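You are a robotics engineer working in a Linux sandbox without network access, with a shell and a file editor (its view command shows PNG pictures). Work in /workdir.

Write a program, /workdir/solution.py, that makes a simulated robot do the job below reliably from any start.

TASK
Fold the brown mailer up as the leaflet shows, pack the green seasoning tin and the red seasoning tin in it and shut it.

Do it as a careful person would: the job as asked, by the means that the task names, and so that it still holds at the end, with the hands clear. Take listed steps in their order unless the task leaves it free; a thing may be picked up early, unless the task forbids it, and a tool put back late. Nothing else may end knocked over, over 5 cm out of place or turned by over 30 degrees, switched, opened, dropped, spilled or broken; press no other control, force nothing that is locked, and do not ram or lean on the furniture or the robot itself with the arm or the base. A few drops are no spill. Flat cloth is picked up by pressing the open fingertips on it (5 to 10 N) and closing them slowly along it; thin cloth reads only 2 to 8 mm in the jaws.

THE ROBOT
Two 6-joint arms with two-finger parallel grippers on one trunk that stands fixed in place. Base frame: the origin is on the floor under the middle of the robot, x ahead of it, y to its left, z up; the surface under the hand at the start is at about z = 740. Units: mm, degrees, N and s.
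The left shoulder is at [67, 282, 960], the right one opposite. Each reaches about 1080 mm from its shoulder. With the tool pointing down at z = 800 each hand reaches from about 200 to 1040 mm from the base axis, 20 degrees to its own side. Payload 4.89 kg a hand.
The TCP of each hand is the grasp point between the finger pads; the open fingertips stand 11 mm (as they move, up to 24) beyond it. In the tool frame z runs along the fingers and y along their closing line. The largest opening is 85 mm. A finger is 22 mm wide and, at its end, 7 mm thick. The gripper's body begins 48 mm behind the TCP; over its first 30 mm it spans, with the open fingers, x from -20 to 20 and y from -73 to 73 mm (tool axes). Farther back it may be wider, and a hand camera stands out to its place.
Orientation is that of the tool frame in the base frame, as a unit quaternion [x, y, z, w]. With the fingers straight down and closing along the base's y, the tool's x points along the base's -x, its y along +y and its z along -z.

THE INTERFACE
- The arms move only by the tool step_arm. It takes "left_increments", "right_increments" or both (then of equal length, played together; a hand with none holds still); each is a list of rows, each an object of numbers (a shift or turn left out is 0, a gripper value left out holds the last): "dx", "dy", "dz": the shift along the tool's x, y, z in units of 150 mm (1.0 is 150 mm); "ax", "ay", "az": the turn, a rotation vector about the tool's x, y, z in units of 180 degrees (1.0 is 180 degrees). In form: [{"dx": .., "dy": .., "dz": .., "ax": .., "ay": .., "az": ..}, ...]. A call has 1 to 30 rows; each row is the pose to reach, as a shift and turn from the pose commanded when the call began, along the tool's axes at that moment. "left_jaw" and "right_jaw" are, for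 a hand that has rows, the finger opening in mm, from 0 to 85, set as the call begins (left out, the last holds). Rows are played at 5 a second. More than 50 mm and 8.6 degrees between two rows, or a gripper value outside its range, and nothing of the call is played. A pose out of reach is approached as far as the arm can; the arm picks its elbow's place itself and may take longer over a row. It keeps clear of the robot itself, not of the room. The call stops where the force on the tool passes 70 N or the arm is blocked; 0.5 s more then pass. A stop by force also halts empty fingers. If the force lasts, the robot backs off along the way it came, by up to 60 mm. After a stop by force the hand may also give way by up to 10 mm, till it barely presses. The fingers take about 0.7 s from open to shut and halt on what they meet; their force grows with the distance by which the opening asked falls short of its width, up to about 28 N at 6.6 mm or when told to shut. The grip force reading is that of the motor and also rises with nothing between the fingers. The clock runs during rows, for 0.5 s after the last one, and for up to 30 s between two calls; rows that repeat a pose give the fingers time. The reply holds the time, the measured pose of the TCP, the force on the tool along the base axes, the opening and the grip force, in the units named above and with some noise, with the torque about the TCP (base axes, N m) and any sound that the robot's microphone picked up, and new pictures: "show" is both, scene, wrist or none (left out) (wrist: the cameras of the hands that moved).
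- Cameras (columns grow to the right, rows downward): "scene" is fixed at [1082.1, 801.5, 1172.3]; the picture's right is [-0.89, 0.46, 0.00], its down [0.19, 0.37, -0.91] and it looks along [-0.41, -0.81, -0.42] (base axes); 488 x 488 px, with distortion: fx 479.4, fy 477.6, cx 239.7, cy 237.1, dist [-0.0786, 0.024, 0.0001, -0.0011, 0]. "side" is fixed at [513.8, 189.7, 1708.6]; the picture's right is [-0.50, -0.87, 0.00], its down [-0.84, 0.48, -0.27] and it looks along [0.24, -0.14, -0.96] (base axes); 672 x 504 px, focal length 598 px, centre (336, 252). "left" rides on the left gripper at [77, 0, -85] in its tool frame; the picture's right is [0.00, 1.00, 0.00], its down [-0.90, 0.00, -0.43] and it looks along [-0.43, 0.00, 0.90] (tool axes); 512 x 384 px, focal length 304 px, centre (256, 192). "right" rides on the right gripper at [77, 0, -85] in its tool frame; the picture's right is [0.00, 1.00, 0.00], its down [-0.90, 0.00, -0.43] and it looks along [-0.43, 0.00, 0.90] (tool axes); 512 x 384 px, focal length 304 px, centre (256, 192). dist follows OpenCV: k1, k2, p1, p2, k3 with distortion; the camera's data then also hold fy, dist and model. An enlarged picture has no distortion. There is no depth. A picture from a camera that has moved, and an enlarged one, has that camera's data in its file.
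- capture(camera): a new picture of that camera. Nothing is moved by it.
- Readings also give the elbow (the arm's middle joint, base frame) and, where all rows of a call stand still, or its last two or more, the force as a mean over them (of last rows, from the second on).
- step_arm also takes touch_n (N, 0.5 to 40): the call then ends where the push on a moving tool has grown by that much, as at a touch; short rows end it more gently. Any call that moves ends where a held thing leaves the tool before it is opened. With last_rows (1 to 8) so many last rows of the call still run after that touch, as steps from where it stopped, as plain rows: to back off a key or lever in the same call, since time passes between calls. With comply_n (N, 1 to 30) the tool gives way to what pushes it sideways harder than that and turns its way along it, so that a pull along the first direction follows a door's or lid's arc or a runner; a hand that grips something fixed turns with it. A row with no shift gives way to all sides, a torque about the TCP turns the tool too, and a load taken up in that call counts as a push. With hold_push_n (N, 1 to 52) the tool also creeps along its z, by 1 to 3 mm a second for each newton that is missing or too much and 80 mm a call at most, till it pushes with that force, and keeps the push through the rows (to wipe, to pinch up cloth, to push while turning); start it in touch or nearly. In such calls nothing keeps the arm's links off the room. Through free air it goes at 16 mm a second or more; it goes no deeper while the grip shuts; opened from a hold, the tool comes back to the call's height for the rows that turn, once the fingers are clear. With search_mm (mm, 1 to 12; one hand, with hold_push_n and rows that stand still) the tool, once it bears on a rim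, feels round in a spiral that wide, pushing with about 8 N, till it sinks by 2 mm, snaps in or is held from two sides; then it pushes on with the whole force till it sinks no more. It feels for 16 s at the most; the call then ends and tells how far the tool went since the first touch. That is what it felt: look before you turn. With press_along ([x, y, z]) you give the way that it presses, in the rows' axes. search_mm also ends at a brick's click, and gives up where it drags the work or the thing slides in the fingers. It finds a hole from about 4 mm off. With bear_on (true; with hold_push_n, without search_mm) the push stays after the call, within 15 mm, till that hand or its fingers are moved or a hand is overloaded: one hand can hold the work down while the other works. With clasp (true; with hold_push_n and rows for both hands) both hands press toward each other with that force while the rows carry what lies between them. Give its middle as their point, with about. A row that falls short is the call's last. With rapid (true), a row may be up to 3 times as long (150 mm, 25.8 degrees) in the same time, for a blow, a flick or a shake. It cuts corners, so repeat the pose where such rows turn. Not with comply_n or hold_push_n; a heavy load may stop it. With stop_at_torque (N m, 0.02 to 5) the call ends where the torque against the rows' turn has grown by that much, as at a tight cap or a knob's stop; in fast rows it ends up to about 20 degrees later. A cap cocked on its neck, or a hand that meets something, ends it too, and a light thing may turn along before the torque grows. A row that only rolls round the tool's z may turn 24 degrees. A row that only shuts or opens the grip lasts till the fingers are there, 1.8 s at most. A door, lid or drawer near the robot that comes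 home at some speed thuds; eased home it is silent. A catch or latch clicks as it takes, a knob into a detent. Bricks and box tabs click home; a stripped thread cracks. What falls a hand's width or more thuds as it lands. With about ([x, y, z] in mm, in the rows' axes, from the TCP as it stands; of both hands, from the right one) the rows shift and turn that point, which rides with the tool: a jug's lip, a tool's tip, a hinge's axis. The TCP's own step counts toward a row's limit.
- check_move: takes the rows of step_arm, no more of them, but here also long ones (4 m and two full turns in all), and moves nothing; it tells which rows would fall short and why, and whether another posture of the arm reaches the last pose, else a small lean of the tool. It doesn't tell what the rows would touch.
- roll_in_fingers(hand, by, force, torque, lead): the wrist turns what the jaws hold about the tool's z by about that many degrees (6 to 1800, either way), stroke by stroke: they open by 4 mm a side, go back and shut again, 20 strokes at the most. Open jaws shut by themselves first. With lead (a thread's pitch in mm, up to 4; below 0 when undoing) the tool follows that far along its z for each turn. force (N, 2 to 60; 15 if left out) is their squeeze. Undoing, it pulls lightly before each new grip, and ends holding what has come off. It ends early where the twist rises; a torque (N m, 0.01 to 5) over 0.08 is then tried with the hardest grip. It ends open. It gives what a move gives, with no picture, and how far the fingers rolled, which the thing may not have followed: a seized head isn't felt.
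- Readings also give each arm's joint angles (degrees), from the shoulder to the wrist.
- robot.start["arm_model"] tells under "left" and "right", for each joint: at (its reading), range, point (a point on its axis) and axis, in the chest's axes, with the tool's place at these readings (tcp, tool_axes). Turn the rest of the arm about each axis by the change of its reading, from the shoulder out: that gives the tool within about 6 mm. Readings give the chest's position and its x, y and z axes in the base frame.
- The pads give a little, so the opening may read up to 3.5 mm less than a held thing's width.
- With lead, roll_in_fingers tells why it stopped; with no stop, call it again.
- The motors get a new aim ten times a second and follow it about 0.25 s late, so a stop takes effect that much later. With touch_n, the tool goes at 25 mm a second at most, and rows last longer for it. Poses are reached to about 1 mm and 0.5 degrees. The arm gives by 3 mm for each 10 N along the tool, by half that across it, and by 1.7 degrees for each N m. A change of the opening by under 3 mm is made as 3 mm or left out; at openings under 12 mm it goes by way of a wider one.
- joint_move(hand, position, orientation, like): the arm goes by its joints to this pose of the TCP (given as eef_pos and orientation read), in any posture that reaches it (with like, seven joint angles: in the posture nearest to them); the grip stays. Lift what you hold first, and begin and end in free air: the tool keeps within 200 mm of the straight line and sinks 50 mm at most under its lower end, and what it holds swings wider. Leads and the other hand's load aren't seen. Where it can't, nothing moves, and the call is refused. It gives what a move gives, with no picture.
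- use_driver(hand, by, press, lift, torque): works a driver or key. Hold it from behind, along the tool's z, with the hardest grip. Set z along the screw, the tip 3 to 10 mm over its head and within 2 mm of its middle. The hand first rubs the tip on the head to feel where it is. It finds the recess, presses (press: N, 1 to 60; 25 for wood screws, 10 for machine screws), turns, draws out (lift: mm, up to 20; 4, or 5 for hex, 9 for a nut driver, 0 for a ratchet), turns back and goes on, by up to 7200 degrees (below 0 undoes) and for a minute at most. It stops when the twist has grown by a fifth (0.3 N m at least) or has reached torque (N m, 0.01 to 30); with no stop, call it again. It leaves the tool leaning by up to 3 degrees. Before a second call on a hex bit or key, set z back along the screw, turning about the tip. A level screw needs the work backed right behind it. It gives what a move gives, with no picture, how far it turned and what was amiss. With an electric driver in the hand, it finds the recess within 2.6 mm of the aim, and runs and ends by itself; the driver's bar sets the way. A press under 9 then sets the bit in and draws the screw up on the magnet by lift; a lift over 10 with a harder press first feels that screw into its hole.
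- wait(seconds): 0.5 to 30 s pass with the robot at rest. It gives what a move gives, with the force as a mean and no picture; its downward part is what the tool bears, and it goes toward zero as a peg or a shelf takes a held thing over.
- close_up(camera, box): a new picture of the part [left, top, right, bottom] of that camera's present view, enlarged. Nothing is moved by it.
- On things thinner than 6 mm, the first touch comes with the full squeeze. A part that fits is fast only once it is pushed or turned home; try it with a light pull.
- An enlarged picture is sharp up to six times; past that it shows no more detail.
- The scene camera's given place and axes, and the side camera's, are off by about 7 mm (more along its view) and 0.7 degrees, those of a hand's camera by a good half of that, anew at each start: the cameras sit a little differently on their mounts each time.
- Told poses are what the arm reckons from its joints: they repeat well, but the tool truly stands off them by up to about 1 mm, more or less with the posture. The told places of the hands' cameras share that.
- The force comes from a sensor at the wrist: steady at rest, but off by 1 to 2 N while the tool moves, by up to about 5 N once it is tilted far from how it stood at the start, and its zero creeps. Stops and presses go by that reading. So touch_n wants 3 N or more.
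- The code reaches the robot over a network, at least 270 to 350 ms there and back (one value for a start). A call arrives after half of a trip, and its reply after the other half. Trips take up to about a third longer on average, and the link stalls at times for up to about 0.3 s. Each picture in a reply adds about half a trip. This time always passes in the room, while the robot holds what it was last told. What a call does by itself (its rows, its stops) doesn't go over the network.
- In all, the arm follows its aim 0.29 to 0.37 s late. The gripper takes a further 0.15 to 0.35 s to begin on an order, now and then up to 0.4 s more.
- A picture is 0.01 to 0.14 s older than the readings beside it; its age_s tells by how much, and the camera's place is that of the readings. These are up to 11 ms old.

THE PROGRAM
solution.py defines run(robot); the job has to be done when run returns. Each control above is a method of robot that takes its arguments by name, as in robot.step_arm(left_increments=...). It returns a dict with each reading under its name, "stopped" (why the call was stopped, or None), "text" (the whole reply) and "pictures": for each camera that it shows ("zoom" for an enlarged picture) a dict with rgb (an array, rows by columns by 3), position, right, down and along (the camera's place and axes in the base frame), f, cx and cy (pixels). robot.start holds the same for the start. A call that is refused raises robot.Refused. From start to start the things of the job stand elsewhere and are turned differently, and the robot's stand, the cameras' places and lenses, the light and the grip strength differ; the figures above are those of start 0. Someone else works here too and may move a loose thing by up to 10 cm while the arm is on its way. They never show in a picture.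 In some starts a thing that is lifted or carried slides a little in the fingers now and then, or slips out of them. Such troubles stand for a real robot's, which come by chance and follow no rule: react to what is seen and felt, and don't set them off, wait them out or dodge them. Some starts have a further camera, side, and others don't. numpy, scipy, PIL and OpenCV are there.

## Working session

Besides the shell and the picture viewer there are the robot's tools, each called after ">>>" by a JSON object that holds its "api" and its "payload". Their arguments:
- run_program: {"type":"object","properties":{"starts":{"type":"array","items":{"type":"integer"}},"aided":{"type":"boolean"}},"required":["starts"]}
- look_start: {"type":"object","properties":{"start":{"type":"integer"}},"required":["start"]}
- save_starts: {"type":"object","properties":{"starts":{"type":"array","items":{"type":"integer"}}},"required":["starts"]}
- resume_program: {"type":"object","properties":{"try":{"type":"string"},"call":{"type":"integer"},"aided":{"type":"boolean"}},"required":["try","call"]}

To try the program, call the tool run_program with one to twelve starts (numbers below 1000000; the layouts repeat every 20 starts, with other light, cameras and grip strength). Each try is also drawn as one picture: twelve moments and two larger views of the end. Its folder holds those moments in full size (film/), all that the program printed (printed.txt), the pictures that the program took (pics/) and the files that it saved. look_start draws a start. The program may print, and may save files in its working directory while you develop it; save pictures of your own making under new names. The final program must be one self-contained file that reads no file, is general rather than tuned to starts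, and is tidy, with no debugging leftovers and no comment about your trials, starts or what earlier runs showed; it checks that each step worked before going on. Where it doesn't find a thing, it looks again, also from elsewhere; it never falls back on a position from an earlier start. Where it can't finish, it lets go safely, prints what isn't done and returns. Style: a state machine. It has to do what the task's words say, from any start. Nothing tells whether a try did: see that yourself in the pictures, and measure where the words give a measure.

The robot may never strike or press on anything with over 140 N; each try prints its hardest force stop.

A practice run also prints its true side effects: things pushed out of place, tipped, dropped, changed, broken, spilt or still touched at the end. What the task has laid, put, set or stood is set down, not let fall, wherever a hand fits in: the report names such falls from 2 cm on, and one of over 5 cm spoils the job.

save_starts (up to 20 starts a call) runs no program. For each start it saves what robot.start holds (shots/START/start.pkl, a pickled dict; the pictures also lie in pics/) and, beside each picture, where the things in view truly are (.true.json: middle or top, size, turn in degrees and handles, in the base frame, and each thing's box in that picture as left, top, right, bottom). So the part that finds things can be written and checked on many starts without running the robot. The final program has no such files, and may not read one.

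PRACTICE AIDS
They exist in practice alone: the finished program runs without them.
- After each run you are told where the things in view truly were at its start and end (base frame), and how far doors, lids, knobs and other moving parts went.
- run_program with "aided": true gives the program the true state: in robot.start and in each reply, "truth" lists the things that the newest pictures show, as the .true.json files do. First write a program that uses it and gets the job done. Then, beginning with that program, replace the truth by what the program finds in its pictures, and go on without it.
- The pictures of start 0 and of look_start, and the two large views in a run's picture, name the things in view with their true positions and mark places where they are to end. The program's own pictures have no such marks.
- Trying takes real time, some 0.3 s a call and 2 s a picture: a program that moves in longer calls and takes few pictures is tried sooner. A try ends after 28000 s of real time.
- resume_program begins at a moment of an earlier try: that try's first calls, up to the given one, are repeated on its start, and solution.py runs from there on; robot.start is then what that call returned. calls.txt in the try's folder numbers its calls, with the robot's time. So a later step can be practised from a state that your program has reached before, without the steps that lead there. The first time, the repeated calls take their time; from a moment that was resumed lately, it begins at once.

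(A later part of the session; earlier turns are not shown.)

```bash
cd /workdir; cat src/h_job.py | head -520
```

```text
# ---------------------------------------------------------------- the job

MOVED = 12.0  # a thing that is seen this far off has moved
FAIR = 0.8  # a thing that is seen less plainly than this is not seen


class Job:
    """The state machine. A state does its step, checks it, and raises Trouble if it has to be tried again."""

    TRIES = 6

    def __init__(self, robot):
        self.rig = Rig(robot)
        self.eyes = Eyes(self.rig)
        self.planner = self.table = self.box = self.board = self.home = self.parking = self.stations = None
        self.folds, self.outcomes, self.firm, self.locked = {}, [], set(), []
        self.tins, self.beds, self.slots = {}, {}, {}
        self.stage = self.holding = self.held = self.carried = None
        self.last_try = False
        self.states = [
            ("survey the table", self.survey),
            ("move the board aside", self.park_board),
            ("calibrate the cameras on the blank", self.calibrate),
            ("crease the front wall", partial(self.crease, "crease front", "front")),
            ("crease the tuck flap", partial(self.crease, "crease tuck", "tuck")),
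            ("fold the back wall up", self.fold_back),
            ("fold the front wall up", self.fold_front),
            ("fold the first back ear in", partial(self.fold_ear, "first ears", 1)),
            ("fold the first front ear in", partial(self.fold_ear, "first ears", -1)),
            ("stand the walls upright", self.straighten_walls),
            ("lean the lid clear of the first side", partial(self.lean_lid, "first side")),
            ("crease the first side", partial(self.crease, "first side", "side")),
            ("roll the first side over", partial(self.roll_side, "first side")),
            ("fold the second back ear in", partial(self.fold_ear, "second ears", 1)),
            ("fold the second front ear in", partial(self.fold_ear, "second ears", -1)),
            ("lean the lid clear of the second side", partial(self.lean_lid, "second side")),
            ("crease the second side", partial(self.crease, "second side", "side")),
            ("roll the second side over", partial(self.roll_side, "second side")),
            ("fold one wing in", partial(self.fold_wing, "second wing")),
            ("fold the other wing in", partial(self.fold_wing, "first wing")),
            ("fold the tuck flap", self.fold_tuck),
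            ("pack the green tin", partial(self.pack, "green")),
            ("pack the red tin", partial(self.pack, "red")),
            ("shut the lid", self.shut),
            ("put the board back", self.return_board)]

    def run(self):
        state, tries = 0, 0
        while state < len(self.states):
            name, action = self.states[state]
            self.last_try = tries == self.TRIES - 1
            try:
                if tries:
                    self.recover()
                action()
                print("done:", name)
                state, tries = state + 1, 0
            except (Trouble, ValueError) as trouble:
                print(f"trouble ({name}): {trouble}")
                tries += 1
                if tries == self.TRIES:
                    self.give_up(state)
                    break
                if isinstance(trouble, NoWay) and self.stage:
                    self.stations.update(self.planner.replan(self.stations, self.stage, spot_of(self.box)))
        self.clear_hands()

    def recover(self):
        """After trouble: draw back a hand that is at the work, and see what has become of the mailer."""
        rig = self.rig
        for hand in set(HANDS) - rig.busy:
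            if np.linalg.norm(rig.force(hand)) > 12:
                rig.move(hand, shift(12 * unit(rig.force(hand))) @ rig.aim[hand])
                rig.aim[hand] = rig.pose(hand)
            if not self.carried and rig.clearance(hand, rig.joints(hand), rig.opening(hand), self.blocks())[0] < 0:
                rig.jaw(hand, max(rig.opening(hand), 28))
                rig.move(hand, rig.aim[hand] @ shift(0, 0, -70), step=15)
        if self.stations:
            self.put_tin_back()
            self.see_mailer()

    def give_up(self, state):
        undone = [name for name, _ in self.states[state:]]
        try:
            self.recover()
        except Trouble as trouble:
            print("trouble (let go):", trouble)
        if self.home is not None and len(undone) > 1:
            try:
                self.return_board()
                undone.pop()
            except Trouble as trouble:
                print("trouble (put the board back):", trouble)
        print("NOT DONE:", "; ".join(undone))

    def clear_hands(self):
        try:
            self.release()
            for hand in HANDS:
                self.rig.rest(hand, self.blocks())
        except Trouble as trouble:
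            print("NOT DONE: take the hands away:", trouble)

    # ------------------------------------------------ what is where

    def blocks(self, mailer=True, board=True):
        blocks = list(self.planner.blocks) if self.planner else []
        if mailer and self.box is not None:
            blocks += panel_blocks(self.box, self.folds)
        if board and self.board is not None:
            blocks.append(board_block(self.board))
        return blocks

    def find(self, name, hands, points, measure, wish, coming=None, glance=False, tried=()):
        """Look from one place after another, till a thing is plainly where it was thought to be or two views agree.

        `measure` notes what a picture shows, and returns how far off the thing was and how plainly it is seen.
        A glance is a first picture from where the hand stands.
        """
        hands, tried, doubt = [hand for hand in hands if hand not in self.rig.busy], list(tried), 0
        for attempt in range(7):
            try:
                if glance and not attempt:
                    picture = self.eyes.capture(hands[0])
                else:
                    picture = self.eyes.look(hands, points(), wish, self.blocks(), tried, coming)
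            except NoWay:
                continue
            moved, plain = measure(picture, doubt)
            if moved < MOVED and plain > (FAIR if attempt or glance else 1):
                return picture
            doubt += plain < FAIR
        raise Trouble(f"the {name} is not found")

    def see_mailer(self, hands=HANDS, side=0, height=1.0, **options):
        """Returns how far the mailer is from where it was thought to be. Folds that changed are seen from two sides."""
        before, points, pictures = self.box, outline_of(self.folds), []
        wishes = [vec(0.15 * side, -0.45, height)]
        if self.outcomes:
            changing = np.vstack([outline_of({**self.folds, **outcome}, outcome) for outcome in self.outcomes])
            points = np.vstack([points[::2], changing[np.linspace(0, len(changing) - 1, len(points)).astype(int)]])
            wishes.append(vec(0.85 * (side or 1), 0.15, height))
        for wish in wishes:
            pictures.append(self.find("mailer", hands, lambda: place(self.box, points),
                                      partial(self.measure_mailer, earlier=pictures), self.box[:3, :3] @ wish,
                                      tried=[picture.camera[:3, 3] for picture in pictures], **options))
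        self.outcomes = []
        return offset(before, self.box)

    def measure_mailer(self, picture, doubt, earlier=()):
        box, plain, folds = self.eyes.mailer([picture, *earlier], self.box, self.folds, self.outcomes, self.firm, doubt)
        moved = offset(box, self.box)
        if plain > FAIR:
            self.box = box
            self.folds.update(folds)
        return moved, plain

    def fold(self, name):
        return self.folds.get(name, 0.0)

    def expect(self, *outcomes):
        """The folds are about to change to one of some outcomes, likely to the first, or else not at all."""
        before = {name: self.fold(name) for outcome in outcomes for name in outcome if name not in self.firm}
        self.outcomes = [{name: outcome.get(name, before[name]) for name in before} for outcome in (*outcomes, {})]
        self.folds.update(self.outcomes[0])

    def see_board(self, hands=HANDS, **options):
        """Returns how far the board is from where it was thought to be."""
        def measure(picture, doubt):
            board, plain = self.eyes.board(picture, lying(self.board), doubt)
            moved = offset(board, lying(self.board))
            if plain > FAIR:
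                self.board = alike(spot_of(board), self.board)
            return moved, plain

        before = lying(self.board)
        self.find("board", hands, lambda: place(lying(self.board), BOARD_OUTLINE * 1.5), measure, Z, **options)
        return offset(before, lying(self.board))

    def see_tin(self, colour, hands, **options):
        """Returns how far a tin is from where it was thought to be."""
        def measure(picture, doubt):
            tin, plain = self.eyes.tin(picture, colour, self.tins[colour], doubt)
            moved = offset(tin, self.tins[colour])
            if plain > FAIR:
                self.tins[colour] = self.resting(tin)
            return moved, plain

        before = self.tins.setdefault(colour, lying(self.board, TABLE + BOARD[2]))
        wish = self.box[:3, :3] @ vec(0, -0.25, 1) if self.in_box(before) else Z
        self.find(f"{colour} tin", hands, lambda: place(self.tins[colour], TIN_OUTLINE * 3), measure, wish, **options)
        return offset(before, self.tins[colour])

    def in_box(self, tin):
        return (abs(spot_of(inverse(self.box) @ tin)[:2]) < (85, 50)).all()

    def resting(self, tin):
        """A tin's pose, level and at the height of what is under it."""
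        on_board = (abs(spot_of(inverse(lying(self.board)) @ tin)[:2]) < BOARD[:2] / 2).all()
        return lying(spot_of(tin), TABLE + (BOARD[2] if on_board else CARD if self.in_box(tin) else 0))

    def survey(self):
        self.table, leaflet, blank, self.board = self.eyes.layout()
        self.rig.table, self.planner = self.table, Planner(self.rig, self.table, leaflet)
        self.box = lying(blank)
        self.see_mailer()
        self.see_board()
        self.parking, self.stations = self.planner.plan(spot_of(self.box), self.board)

    def calibrate(self):
        """Both cameras look at the blank from all sides, which tells how they sit on their mounts."""
        self.bring_mailer("crease front")
        pictures = []
        for hand, bearing in itertools.product(HANDS, (0, 90, 180, 270)):
            points = place(self.box, outline_of(self.folds))
            picture = self.eyes.look([hand], points, vec(cos(bearing), sin(bearing), 1.8), self.blocks(), [])
            moved, plain = self.measure_mailer(picture, 0)
            if plain > FAIR:
                pictures.append(picture)
                if moved > 2.5 * MOVED:
                    raise Trouble("the blank was moved")
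        if min(sum(picture.hand == hand for picture in pictures) for hand in HANDS) < 3:
            raise Trouble("the blank is not plainly seen")
        self.box = self.eyes.calibrate(pictures, self.box)

    # ------------------------------------------------ moving things over the table

    def next_leg(self, way, grips, opening, blocks, longest):
        """The hand and the grip that take a thing farthest along a way, and that part of the way."""
        lengths = np.cumsum(np.linalg.norm(np.diff(way, axis=0, prepend=way[:1]) * (1, 1, 3), axis=1))
        way, best = way[:max(2, np.searchsorted(lengths, longest))], None
        for hand, grip in itertools.product(HANDS, grips):
            poses = np.concatenate([lying(way[:1]) @ grip @ shift(0, 0, -90), lying(way) @ grip])
            room, joints, _, _ = self.planner.reach(hand, poses, blocks, opening)
            count = np.cumprod((room > 8) & (abs(np.diff(joints[:, 5], prepend=joints[0, 5])) < 90)).sum() - 1
            merit = count + min(room[:count + 1].min(), 40) / 50 if count > 1 else 0
            if merit and (best is None or merit > best[0]):
                best = (merit, hand, grip, way[:count])
        if best is None:
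            raise NoWay("neither hand can move the thing on")
        return best[1:]

    def drag(self, hand, grip, opening, leg, gains, force, see):
        """Press on a thing and draw it along, unless it has moved. The fingers slip, and go farther by the gains."""
        rig, slip = self.rig, (np.asarray(gains) - 1) * (leg - leg[0])
        poses = lying(leg + slip - slip[-1] / 2) @ grip
        rig.transfer(hand, shift(95 * Z) @ poses[0], self.blocks(), jaw=opening)
        if see([hand], glance=True) > MOVED:
            return False
        rig.fly(hand, shift(95 * Z) @ poses[0], self.blocks())
        rig.ease(hand, shift(10 * Z) @ poses[0])
        if not rig.touch(hand, 18, force=4):
            raise Trouble("the fingers met nothing to drag")
        poses[:, 2, 3] = rig.aim[hand][2, 3]
        stop = rig.push(hand, np.concatenate([[rig.aim[hand]] * 3, poses[1:]]), force, -Z, step=15, angle=3)
        rig.move(hand, shift(95 * Z) @ rig.aim[hand])
        rig.aim[hand] = rig.pose(hand)
        if stop:
            raise Trouble(f"the drag was stopped: {stop}")
        return True

    def move_board(self, goal):
        self.release()
        for _ in range(8):
            if np.linalg.norm(self.board[:2] - goal[:2]) < 12 and abs(wrap(2 * (self.board[2] - goal[2]))) < 14:
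                return
            blocks = self.blocks(board=False)
            way = self.planner.slide(BOARD_OUTLINE, self.board, alike(goal, self.board), blocks)
            if way is None:
                raise Trouble("there is no free way for the board")
            hand, grip, leg = self.next_leg(way, [BOARD_PRESS, HALF_TURN @ BOARD_PRESS], 70, blocks, 700)
            if self.drag(hand, grip, 70, leg, 1.0, 12, self.see_board):
                self.home = leg[0] if self.home is None else self.home
                self.board = leg[-1]
                self.see_board([hand])
        raise Trouble("the board does not get to its place")

    def park_board(self):
        self.move_board(self.parking)

    def return_board(self):
        self.stage = None
        self.release()
        self.see_board()
        self.move_board(self.home)

    def wall_hold(self, wall):
        return "high wall" if self.fold(("wing", wall)) > 45 else "low wall"

    def carry(self, hand, grip, leg):
        """Take the box along by a finished side wall."""
        rig, wall = self.rig, 1 if grip[0, 3] > 0 else -1
        self.hold(self.wall_hold(wall), hand, -wall, bear=False)
        rig.rest(other(hand), self.blocks())
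        rig.unload(hand)
        start, rig.load[hand] = rig.aim[hand], np.zeros((1, 4))
        stop = rig.move(hand, shift(2 * Z) @ lying(leg[1:]) @ inverse(self.box) @ start, step=15, angle=4)
        rig.load[hand] = NO_LOAD
        self.box, self.held = (lying(spot_of(rig.aim[hand] @ inverse(start) @ pose)) for pose in (self.box, self.held))
        if stop:
            self.release()
            raise Trouble(f"the box was not carried along: {stop}")
        rig.bear(hand, HOLDS[self.wall_hold(wall)].force)

    def in_place(self, stage):
        """Whether the mailer is at the spot of a stage, or near it with room enough."""
        (goal, hand, side, planned), here = self.stations[stage], spot_of(self.box)
        margin = min(self.planner.margin(STAGES[stage], hand, side, here[None])[0],
                     self.planner.off_board(STAGES[stage], side, here[None], self.board)[0])
        off = np.linalg.norm(vec(*(here - goal)[:2], 3 * wrap(here[2] - goal[2])))
        return off < 9 or off < (45 if self.locked else 22) and margin > min(planned - 10, 12)

    def bring_mailer(self, stage):
        self.stage, gains = stage, vec(1.25, 1.25, 1.7)
        for _ in range(16):
            if self.in_place(stage):
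                return
            blocks = self.blocks(mailer=False)
            way = self.planner.slide(outline_of(self.folds), spot_of(self.box), self.stations[stage][0], blocks)
            if way is None:
                raise NoWay("there is no free way for the mailer")
            with contextlib.suppress(NoWay):
                grips = [sided(HOLDS[self.wall_hold(wall)].pose, -wall) for wall in self.locked]
                self.carry(*self.next_leg(way, grips, 20, blocks, 900))
                continue
            if self.slots:
                raise NoWay("neither hand reaches a wall of the box")
            self.release()
            flat = self.fold("back") < 30
            grips = [turn(Z, angle) @ FLOOR_PRESS for angle in (0, 90, 180, 270)] if flat else [LEANING_PRESS]
            mover, grip, leg = self.next_leg(way, grips, 80, blocks, 230 if flat else 130)
            if self.drag(mover, grip, 80, circling(leg), gains, 15, self.see_mailer):
                self.box = lying(leg[-1])
                self.see_mailer([mover])
                asked, went = leg[-1] - leg[0], spot_of(self.box) - leg[0]
                if np.linalg.norm(asked[:2]) > 60:
                    gains[:2] = np.clip(gains[0] * (asked[:2] @ asked[:2]) / max(asked[:2] @ went[:2], 1), 1.0, 1.6)
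                if abs(asked[2]) > 10:
                    gains[2] = np.clip(gains[2] / max(wrap(went[2]) / asked[2], 0.1), 1.0, 2.4)
        raise Trouble("the mailer does not get to its place")

    # ------------------------------------------------ holding the mailer

    def hold(self, name, hand, side, bear=True):
        """Have a hand hold the mailer, for work on the given side, while the other hand watches."""
        rig, hold = self.rig, HOLDS[name]
        if self.holding == (name, hand, side):
            if bear:
                self.see_mailer([other(hand)], side)
            sunk = TABLE + hold.pose[2, 3] - rig.pose(hand)[2, 3]
            if offset(self.box, self.held) < 14 and sunk < (4 if name == "high wall" else 12):
                if bear and rig.force(hand)[2] < 0.6 * hold.force:
                    rig.bear(hand, hold.force)
                return
        self.release()
        for _ in range(4):
            entry, pose = self.box @ sided([hold.entry, hold.pose], side)
            rig.transfer(hand, entry, self.blocks(), jaw=hold.opening)
            with rig.staying(hand):
                if self.see_mailer([other(hand)], side, coming=rig.balls_at(hand, [entry, pose])) < MOVED:
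                    break
        else:
            raise Trouble("the mailer does not stay in one place")
        self.holding, self.held = (name, hand, side), self.box
        rig.busy.add(hand)
        try:
            rig.ease(hand, self.box @ sided([hold.entry, hold.near], side))
            if hold.pinch:
                rig.jaw(hand, 0, rows=6)
                met = 6 < rig.opening(hand) < 13
            else:
                met = rig.touch(hand, 18) and abs(rig.pose(hand)[2, 3] - (self.box @ hold.pose)[2, 3]) < 5
            if not met:
                raise Trouble(f"the {hand} hand missed its hold")
            if bear:
                rig.bear(hand, hold.force)
            if self.see_mailer([other(hand)], side, glance=True) > MOVED:
                raise Trouble("the mailer moved away from under the hand")
        except Trouble:
            self.release()
            raise

    def release(self):
        if self.holding:
            (name, hand, side), rig = self.holding, self.rig
            rig.rest(other(hand), self.blocks())
            self.holding = None
            rig.busy.discard(hand)
            rig.unload(hand)
            if HOLDS[name].pinch:
                rig.jaw(hand, HOLDS[name].opening)
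            rig.go(hand, self.held @ sided([HOLDS[name].near, HOLDS[name].entry], side), step=25)

    def prepare(self, stage):
        """Get a stage ready. Returns the working hand, its side, and a function that places its ways."""
        _, hand, side, _ = self.stations[stage]
        for _ in range(2):
            self.bring_mailer(stage)
            self.hold(STAGES[stage].hold_name, other(hand), side)
            if self.in_place(stage):
                break
        return hand, side, lambda poses: self.box @ sided(poses, side)

    # ------------------------------------------------ folding

    def crease(self, stage, name):
        """Catch a free edge of the flat card and push it up, so that it stays off the table."""
        rig, edge = self.rig, EDGES[name]
        hand, side, at = self.prepare(stage)
        if self.edge_height(name, side) < 9:
            rig.transfer(hand, at(edge.at(0, 8, 40)), self.blocks(), jaw=20)
            if name == "side":
                self.expect({("inner", side): 22}, {("top", side): 16, ("inner", side): 4})
            else:
                self.expect({name: 17})
            rig.go(hand, at(edge.at(0, 8, 6)))
            if not rig.touch(hand, 14):
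                raise Trouble("the fingers did not find the table")
            height = rig.pose(hand)[2, 3] - tip_reach(20) - TABLE + 0.7
            rig.go(hand, [at(edge.at(0, 7, height))] * 2)
            inward = -self.box[:3, :3] @ (edge.out * (side, 1, 1))
            rig.push(hand, [rig.aim[hand]] * 7, edge.force, inward)
            angles = list(np.linspace(0, edge.angle, int(edge.angle * edge.length / 171) + 1)[1:]) + [edge.angle]
            stroke = at([edge.at(angle) for angle in angles]) @ inverse(at(edge.at(0))) @ rig.aim[hand]
            rig.push(hand, stroke, edge.force, inward)
            rig.go(hand, at([edge.at(edge.angle, 8), edge.at(0, 12, 0.7 * edge.length * sin(edge.angle))]), step=8)
            rig.go_by(hand, 30 * Z)
            self.see_mailer([hand], side)
        if self.edge_height(name, side) < 9:
            raise Trouble("the edge still lies on the table")

    def edge_height(self, name, side):
        edge = EDGES[name]
        tip = (edge.hinge + edge.out * edge.length) * (side, 1, 0)
        return place(panel_poses(self.folds)[("inner", side) if name == "side" else name], tip)[2]

    def overfold(self, hand, at, end):
        """Creases spring back, so a wall is held well past upright for a while."""
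        rig = self.rig
        rig.go(hand, at([on_wall(end, angle) for angle in [*np.linspace(82, 156, 8), 156, 156]]), step=12)
        rig.wait(14)
        rig.go(hand, at([on_wall(end, angle) for angle in np.linspace(150, 72, 7)] + [on_wall(end, 72, 12)]), step=12)

    def fold_back(self):
        rig = self.rig
        hand, side, at = self.prepare("back")
        flat = self.fold("back") < 50
        rig.transfer(hand, at(shift(25 * Z) @ UNDER_LID[0] if flat else on_wall(1, 58, 45)), self.blocks(), jaw=20)
        self.expect({"back": 90, "lid": 2, "tuck": 19, ("back ear", 1): -15, ("back ear", -1): -15}, {"back": 68})
        if flat:
            rig.go(hand, at(UNDER_LID[:2]))
            rig.go(hand, at(UNDER_LID[2:]), step=5)
            rig.go(hand, at(LID_OVER), step=20)
            rig.go(hand, at(LID_OVER[-2:2:-1] + [on_wall(1, 58, 45)]), step=25)
        rig.go(hand, at(on_wall(1, 62, 8)))
        self.overfold(hand, at, 1)
        rig.go(hand, at(on_wall(1, 72, 35)))
        self.see_mailer([hand], side)
        if self.fold("back") < 82:
            raise Trouble("the back wall does not stay upright")

    def fold_front(self):
        rig = self.rig
        hand, side, at = self.prepare("front")
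        flat = self.fold("front") < 45
        rig.transfer(hand, at(shift(25 * Z) @ UNDER_FRONT[0] if flat else shift(40 * Z) @ on_wall(-1, 62, 25)),
                     self.blocks(), jaw=20)
        self.expect({"front": 90, ("front ear", 1): -15, ("front ear", -1): -15}, {"front": 55})
        if flat:
            rig.go(hand, at(UNDER_FRONT[:2]))
            rig.go(hand, at(UNDER_FRONT[2:]), step=5)
            rig.go(hand, at([on_wall(-1, angle) for angle in (50, 60, 72)]))
        else:
            rig.go(hand, at(on_wall(-1, 62, 25)))
        self.overfold(hand, at, -1)
        rig.go_by(hand, 60 * Z)
        self.see_mailer([hand], side)
        if self.fold("front") < 82:
            raise Trouble("the front wall does not stay upright")

    def fold_ear(self, stage, end):
        rig = self.rig
        hand, side, at = self.prepare(stage)
        wall, ear = ("back", ("back ear", side)) if end > 0 else ("front", ("front ear", side))
        entry, *way = ear_way(end, np.clip(self.fold(wall) - 2, 80, 92))
        rig.transfer(hand, at(entry), self.blocks(), jaw=0)
        self.expect({ear: 90, wall: 78}, {ear: 90})
        rig.go(hand, at(way[0]))
        rig.go(hand, at(way[1:] + way[-1:]), step=12, angle=7)
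        rig.wait(12)
        rig.go(hand, at(way[-2:5:-1] + [shift(15, 0, 60) @ way[6]]), step=15)
        self.see_mailer([hand], side)
        if self.fold(ear) < 75:
            raise Trouble("the ear does not stay in")

    def straighten_walls(self):
        """The side wall only fits over the ears if the front and back walls stand upright."""
        hand, side, at = self.prepare("first side")
        rig, leaning = self.rig, {wall: 89 for wall in ("front", "back") if self.fold(wall) < 88}
        if "front" in leaning:
            way = [flank((55, y, 40), Y, 0, 15) for y in (-85, -52)]
            rig.transfer(hand, shift(60 * Z) @ at(way[0]), self.blocks(), jaw=0)
            rig.go(hand, at([way[0], way[1], way[1], way[0]]), step=8)
            rig.go_by(hand, 60 * Z)
        if "back" in leaning:
            up = vec(cos(35) * sin(45), sin(35) * sin(45), cos(45))
            way = [tool((78, y, 35), -up, np.cross(np.cross(up, Z), -up)) for y in (90, 63)]
            rig.transfer(hand, at(shift(80, 5, 20) @ way[0]), self.blocks(), jaw=0)
            rig.go(hand, at(way[0]))
            rig.go(hand, at([way[1], way[1], way[0]]), step=8)
            rig.go(hand, at(shift(80, 5, 20) @ way[0]))
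        if leaning:
            self.expect(leaning)
            self.see_mailer([hand], side)
            if min(map(self.fold, leaning)) < 83:
                raise Trouble("a wall still leans outward")

    def lean_lid(self, stage):
```

```bash
cd /workdir; sed -n 520,790p src/h_job.py
```

```text
    def lean_lid(self, stage):
        """A rising side flap has to pass in front of the lid's wing. Once a side is locked, the lid springs back."""
        rig = self.rig
        hand, side, at = self.prepare(stage)
        entry, pushed = before_lid(self.lid_face() - 22), before_lid(74 if self.locked else 58)
        rig.transfer(hand, at(entry), self.blocks(), jaw=0)
        self.expect({"lid": -3} if self.locked else {"back": 88 - self.fold("lid") / 2, "lid": self.fold("lid")})
        rig.go(hand, at([pushed] * 3 + [entry]), step=6)
        self.see_mailer([hand], side)
        if self.lid_face() < 50:
            raise Trouble("the lid still leans over the side flap's way")

    def lid_face(self):
        """Where in y the lid's inner face stands, as high as a side flap reaches."""
        return place(panel_poses(self.folds)["lid"], (0, 177, CARD))[1]

    def squeeze_side(self, hand, at):
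        """Pinch the double wall shut, which brings its tabs over the slots. Tells whether it did.

        The tabs may jam on the floor on their way; lifting in the grip frees them.
        """
        rig = self.rig
        for _ in range(3):
            rig.go(hand, [at(SQUEEZE)] * 6, jaw=7)
            if rig.opening(hand) > 12:
                rig.go(hand, [at(shift(10 * Z) @ SQUEEZE)] * 4, step=2)
            if rig.opening(hand) < 12:
                rig.move(hand, at(SQUEEZE), step=2)
                return True
            rig.go(hand, [rig.aim[hand]] * 3 + [at(SQUEEZE)], step=4, jaw=28)
        return False

    def roll_side(self, stage):
        """Raise the side flap, roll it over the ears, and press its tabs into the floor's slots."""
        rig = self.rig
        if self.fold("back") < 80:
            self.straighten_walls()
        hand, side, at = self.prepare(stage)
        chain = [(name, side) for name in ("outer", "top", "inner")]
        flat = self.fold(chain[0]) < 30
        rig.transfer(hand, at(shift(30 * Z) @ SIDE_UP[0] if flat else shift(70, 0, 50) @ ROLL[3][0]), self.blocks(),
                     jaw=20 if flat else ROLL[3][1])
        outcomes = (90, 93, 86, 88), (89, 76, 95, 88), (52, 35, 70, 88), (52, 35, 70, 73)
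        self.expect(*(dict(zip(chain + ["back"], angles)) for angles in outcomes))
        if flat:
            rig.go(hand, at(SIDE_UP[0]))
            rig.go(hand, at(SIDE_UP[1:6]), step=5)
            rig.go(hand, at(SIDE_UP[6:]), step=12)
        else:
            rig.go(hand, at(shift(70, 0, 8) @ ROLL[3][0]))
        for pose, opening in ROLL if flat else ROLL[3:]:
            rig.go(hand, [at(pose)] * 2, step=8, angle=7, jaw=opening)
        squeezed = self.squeeze_side(hand, at)
        if squeezed:
            rig.push(hand, [rig.aim[hand]] * 16, 48, -Z)
            rig.push(hand, [rig.aim[hand]] * 12, 30, -Z, jaw=20)
        rig.go(hand, rig.aim[hand] @ shift(0, 0, -110))
        rig.aim[hand] = rig.pose(hand)
        self.see_mailer([hand], side)
        home = rig.clicks >= 2 or abs(sum(map(self.fold, chain)) - 270) < 12
        if not (squeezed and home and abs(self.fold(chain[0]) - 90) < 8):
            raise Trouble("the side wall is not locked")
        rig.clicks = 0
        self.locked.append(side)
        fixed = {"front": 89.5, "back": 90, ("front ear", side): 90, ("back ear", side): 90}
        fixed.update(zip(chain, (89.6, 93.5, 86)))
        self.folds.update(fixed)
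        self.firm.update(fixed)

    def fold_wing(self, stage):
        rig = self.rig
        hand, side, at = self.prepare(stage)
        entry, *way = wing_way(self.fold("back") + self.fold("lid") - 90)
        rig.transfer(hand, at(entry), self.blocks(), jaw=0)
        self.expect({("wing", side): 98, "lid": self.fold("lid")})
        rig.go(hand, at(way[0]))
        rig.go(hand, at(way[1:] + way[-1:]), step=12, angle=7)
        rig.wait(12)
        rig.go(hand, at(way[-2:3:-1] + [shift(15, -50, 30) @ way[4]]), step=15)
        self.see_mailer([hand], side)
        if self.fold(("wing", side)) < 88:
            raise Trouble("the wing does not stay in")

    def fold_tuck(self):
        rig = self.rig
        hand, side, at = self.prepare("tuck")
        lid, tuck = self.fold("back") + self.fold("lid") - 90, self.fold("tuck")
        rig.transfer(hand, at(on_tuck(lid, tuck, 30) @ shift(0, 0, -55)), self.blocks(), jaw=40)
        self.expect({"lid": -18, "tuck": 69})
        rig.go(hand, at(on_tuck(lid, tuck, 30)), step=15)
        rig.go(hand, [at(on_tuck(lid, tuck))] * 6, jaw=0)
        if rig.opening(hand) > 1.5:
            rig.go(hand, at([on_tuck(*step) for step in TUCK_OVER if step[1] > tuck + 10]), step=12, angle=5)
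            rig.wait(12)
            rig.go(hand, at([on_tuck(-40, 110), on_tuck(-25, 80)]), step=12, angle=5)
        rig.jaw(hand, 40, rows=3)
        rig.move(hand, rig.aim[hand] @ shift(0, 0, -70))
        self.see_mailer([hand], side)
        if self.fold("tuck") < 60 or self.fold("lid") > -11:
            raise Trouble("the tuck flap does not stay folded, with the lid leaning back")

    # ------------------------------------------------ packing and shutting

    def way_to_tin(self, colour, hand):
        """The poses that lead a hand down to a tin, which it takes by its long sides."""
        tin = self.tins[colour]
        if self.in_box(tin):
            x, y, yaw = alike(spot_of(inverse(self.box) @ tin), vec(0, 0, 0))
            return self.box @ np.array(TIN_IN + [tin_rest(x, -3 * abs(x) / SLOT, y) @ turn(Z, yaw)]) @ TIN_GRIP
        ways = np.array([[shift(z * Z) @ pose @ TIN_GRIP for z in (60, 30, 0)] for pose in (tin, tin @ HALF_TURN)])
        rooms, joints, _, _ = self.planner.reach(hand, ways, self.blocks(board=False), 76)
        roll = self.rig.arms[hand].solve(self.box @ TIN_GRIP)[0][0, 5]
        return ways[np.argmax(np.minimum(rooms.min(1), 25) - abs(joints[:, 0, 5] - roll) / 20)]

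    def pick(self, colour, hand):
        rig, inside = self.rig, self.in_box(self.tins[colour])
        opening = 66 if inside else 76
        for _ in range(4):
            rig.transfer(hand, self.way_to_tin(colour, hand)[0], self.blocks(), jaw=opening)
            if self.see_tin(colour, [hand], glance=not inside) < MOVED:
                break
        else:
            raise Trouble("the tin does not stay in one place")
        way = self.way_to_tin(colour, hand)
        self.beds.setdefault(colour, inverse(lying(self.board)) @ way[-1])
        rig.fly(hand, way[0], self.blocks())
        if rig.move(hand, way[1:], step=10, touch_n=8) is None or gap(rig.pose(hand), way[-1])[0] < 7:
            rig.jaw(hand, 40, rows=6)
        if TIN[0] - 5 < rig.opening(hand) < TIN[0] + 5:
            rig.load[hand], self.carried = TIN_LOAD, (colour, hand)
        else:
            rig.jaw(hand, opening)
        self.back_out(hand, way)
        if not self.carried:
            raise Trouble("the fingers missed the tin")

    def back_out(self, hand, way):
        """Go back up a way that leads down."""
        above = [pose for pose in way[:0:-1] if pose[2, 3] > self.rig.aim[hand][2, 3] + 3]
        self.rig.go(hand, above + [way[0]], step=15)

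    def holds_tin(self):
        """Whether the tin is still in the hand. One that has slipped out is to be sought under the hand."""
        if self.carried:
            (colour, hand), rig = self.carried, self.rig
            if not len(rig.load[hand]) or rig.opening(hand) < TIN[0] - 6:
                self.tins[colour] = self.resting(rig.pose(hand) @ inverse(TIN_GRIP))
                rig.load[hand], self.carried = NO_LOAD, None
        return self.carried is not None

    def let_tin_go(self, hand, opening):
        self.rig.load[hand], self.carried = NO_LOAD, None
        self.rig.jaw(hand, opening)

    def put_tin_back(self):
        """Lay a tin that is still in the hand where it was first taken from, where it lies flat."""
        if self.holds_tin():
            (colour, hand), rig = self.carried, self.rig
            bed = lying(self.board) @ self.beds[colour]
            rig.transfer(hand, shift(60 * Z) @ bed, self.blocks(), step=30)
            if not rig.touch(hand, 75):
                raise Trouble("the tin does not come to rest")
            self.let_tin_go(hand, 76)
            self.tins[colour] = self.resting(bed @ inverse(TIN_GRIP))
            rig.go(hand, shift(60 * Z) @ bed, step=15)

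    def carry_tin(self, goal):
        """A tin may slip out, so it goes low, round the box and the other tin, where the arm can take it that way."""
        (colour, hand), rig = self.carried, self.rig
        start = rig.aim[hand] @ inverse(TIN_GRIP)
        tins = [block(tin, (*-TIN[:2] / 2, 0), (*TIN[:2] / 2, 40)) for name, tin in self.tins.items() if name != colour]
        for _ in range(4):
            way = self.planner.slide(CARRY_OUTLINE, spot_of(start), spot_of(goal), self.blocks(board=False) + tins)
            if way is not None:
                poses = lying(way, TABLE + 70) @ TIN_GRIP
                joints, room = rig.arms[hand].solve(poses)
                room = np.minimum(room, rig.clearance(hand, joints, TIN[0], self.blocks()))
                if room.min() > 2 and abs(np.diff(joints, axis=0)).max() < 90 and start[2, 3] < TABLE + 75:
                    rig.go(hand, poses[3::3], step=30)
                    break
        rig.transfer(hand, goal @ TIN_GRIP, self.blocks(), step=30)

    def box_stays(self, hand, way):
        """Whether the box is still in its place. If the tin hides too much of it, the other hand has a look."""
        rig = self.rig
        box, plain, _ = self.eyes.mailer([self.eyes.capture(hand)], self.box, self.folds, [], self.firm, 0)
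        if plain > FAIR and offset(box, self.box) < MOVED:
            return True
        side = 2 * rig.arms[other(hand)].side * self.box[1, 0]
        with rig.staying(hand):
            return self.see_mailer([other(hand)], side, coming=rig.balls_at(hand, way)) < MOVED

    def put_tin_in(self, hand, way):
        """Lead the tin into the box, lower it till it rests, and take the hand out."""
        rig = self.rig
        if rig.move(hand, way[1], step=12) or rig.move(hand, way[2:], step=10, touch_n=15):
            rests = self.last_try and rig.pose(hand)[2, 3] < way[-1][2, 3] + TIN[2] + 4
        else:
            rests = rig.touch(hand, 14)
        if not (self.holds_tin() and rests):
            self.back_out(hand, way)
            raise Trouble("the tin does not come to rest where it should")
        self.let_tin_go(hand, 61)
        rig.go(hand, [rig.aim[hand] @ shift(0, 0, -30), *way[-3::-1]], step=15)

    def packed(self, colour):
        """Whether a tin lies in the box and leaves room for the wings, the tuck flap and the other tin.

        A tin that lies askew there and cannot be taken up again is left at the last try.
        """
        corners = place(inverse(self.box) @ self.tins[colour], TIN_OUTLINE)
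        middle = corners[:, 0].mean()
        neat = abs(corners[:, 0]).max() < 74 and -50 < corners[:, 1].min() < -30 and abs(middle) > 24
        if self.in_box(self.tins[colour]) and (neat or self.last_try):
            self.slots[colour] = np.copysign(SLOT, middle)
        return colour in self.slots

    def pack(self, colour):
        hand = self.stations["pack"][1]
        self.bring_mailer("pack")
        self.release()
        self.see_mailer([hand], height=1.6)
        self.see_board([hand])
        for name in ("red", "green"):
            if name not in self.slots:
                self.see_tin(name, [hand], glance=name not in self.tins)
        if self.packed(colour):
            return
        x = -SLOT if SLOT in self.slots.values() else SLOT
        way = np.array(TIN_IN + [tin_rest(x, 8, y=2), tin_rest(x, 6)])
        self.pick(colour, hand)
        self.carry_tin(self.box @ way[0])
        if not self.box_stays(hand, self.box @ way @ TIN_GRIP):
            raise Trouble("the box is not where it was")
        grip, plain = self.eyes.held_tin(self.eyes.capture(hand), colour)
        if not self.holds_tin() or plain < FAIR:
            raise Trouble("the tin is not seen in the hand")
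        if gap(grip, TIN_GRIP)[0] > 10 or gap(grip, TIN_GRIP)[1] > 8:
            raise Trouble("the tin has slid in the fingers")
        self.put_tin_in(hand, self.box @ way @ grip)
        self.tins[colour] = self.box @ shift(x, 5, CARD)
        self.see_mailer([hand], height=1.6)
        self.see_tin(colour, [hand], glance=True)
        if not self.packed(colour):
            raise Trouble("the tin does not lie in its place")

    def shut(self):
        """One fingertip brings the lid down while the other guides the tuck flap behind the front wall."""
        rig = self.rig
        hand, side, at = self.prepare("shut")
        start = shift(6 * Y) @ on_lid(min(self.fold("back") + self.fold("lid") - 96, -10), *LID_DOWN[0][1:])
        rig.transfer(hand, at(start @ shift(0, 0, -45)), self.blocks(), jaw=85)
        self.expect({"lid": 90, "tuck": 90}, {"lid": 54, "tuck": 60})
        rig.go(hand, at(start), step=15)
        rig.go(hand, at([on_lid(*step) for step in LID_DOWN[1:]]), step=12)
        for step in TUCK_IN + LID_HOME:
            rig.go(hand, [at(on_lid(*step))] * 2, step=6, angle=5, jaw=step[3])
        rig.wait(12)
        rig.go_by(hand, 80 * Z, step=10)
        self.release()
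        self.see_mailer(side=side, height=0.45)
        if self.fold("back") + self.fold("lid") < 175:
            raise Trouble("the lid is not shut")


def run(robot):
    Job(robot).run()
```

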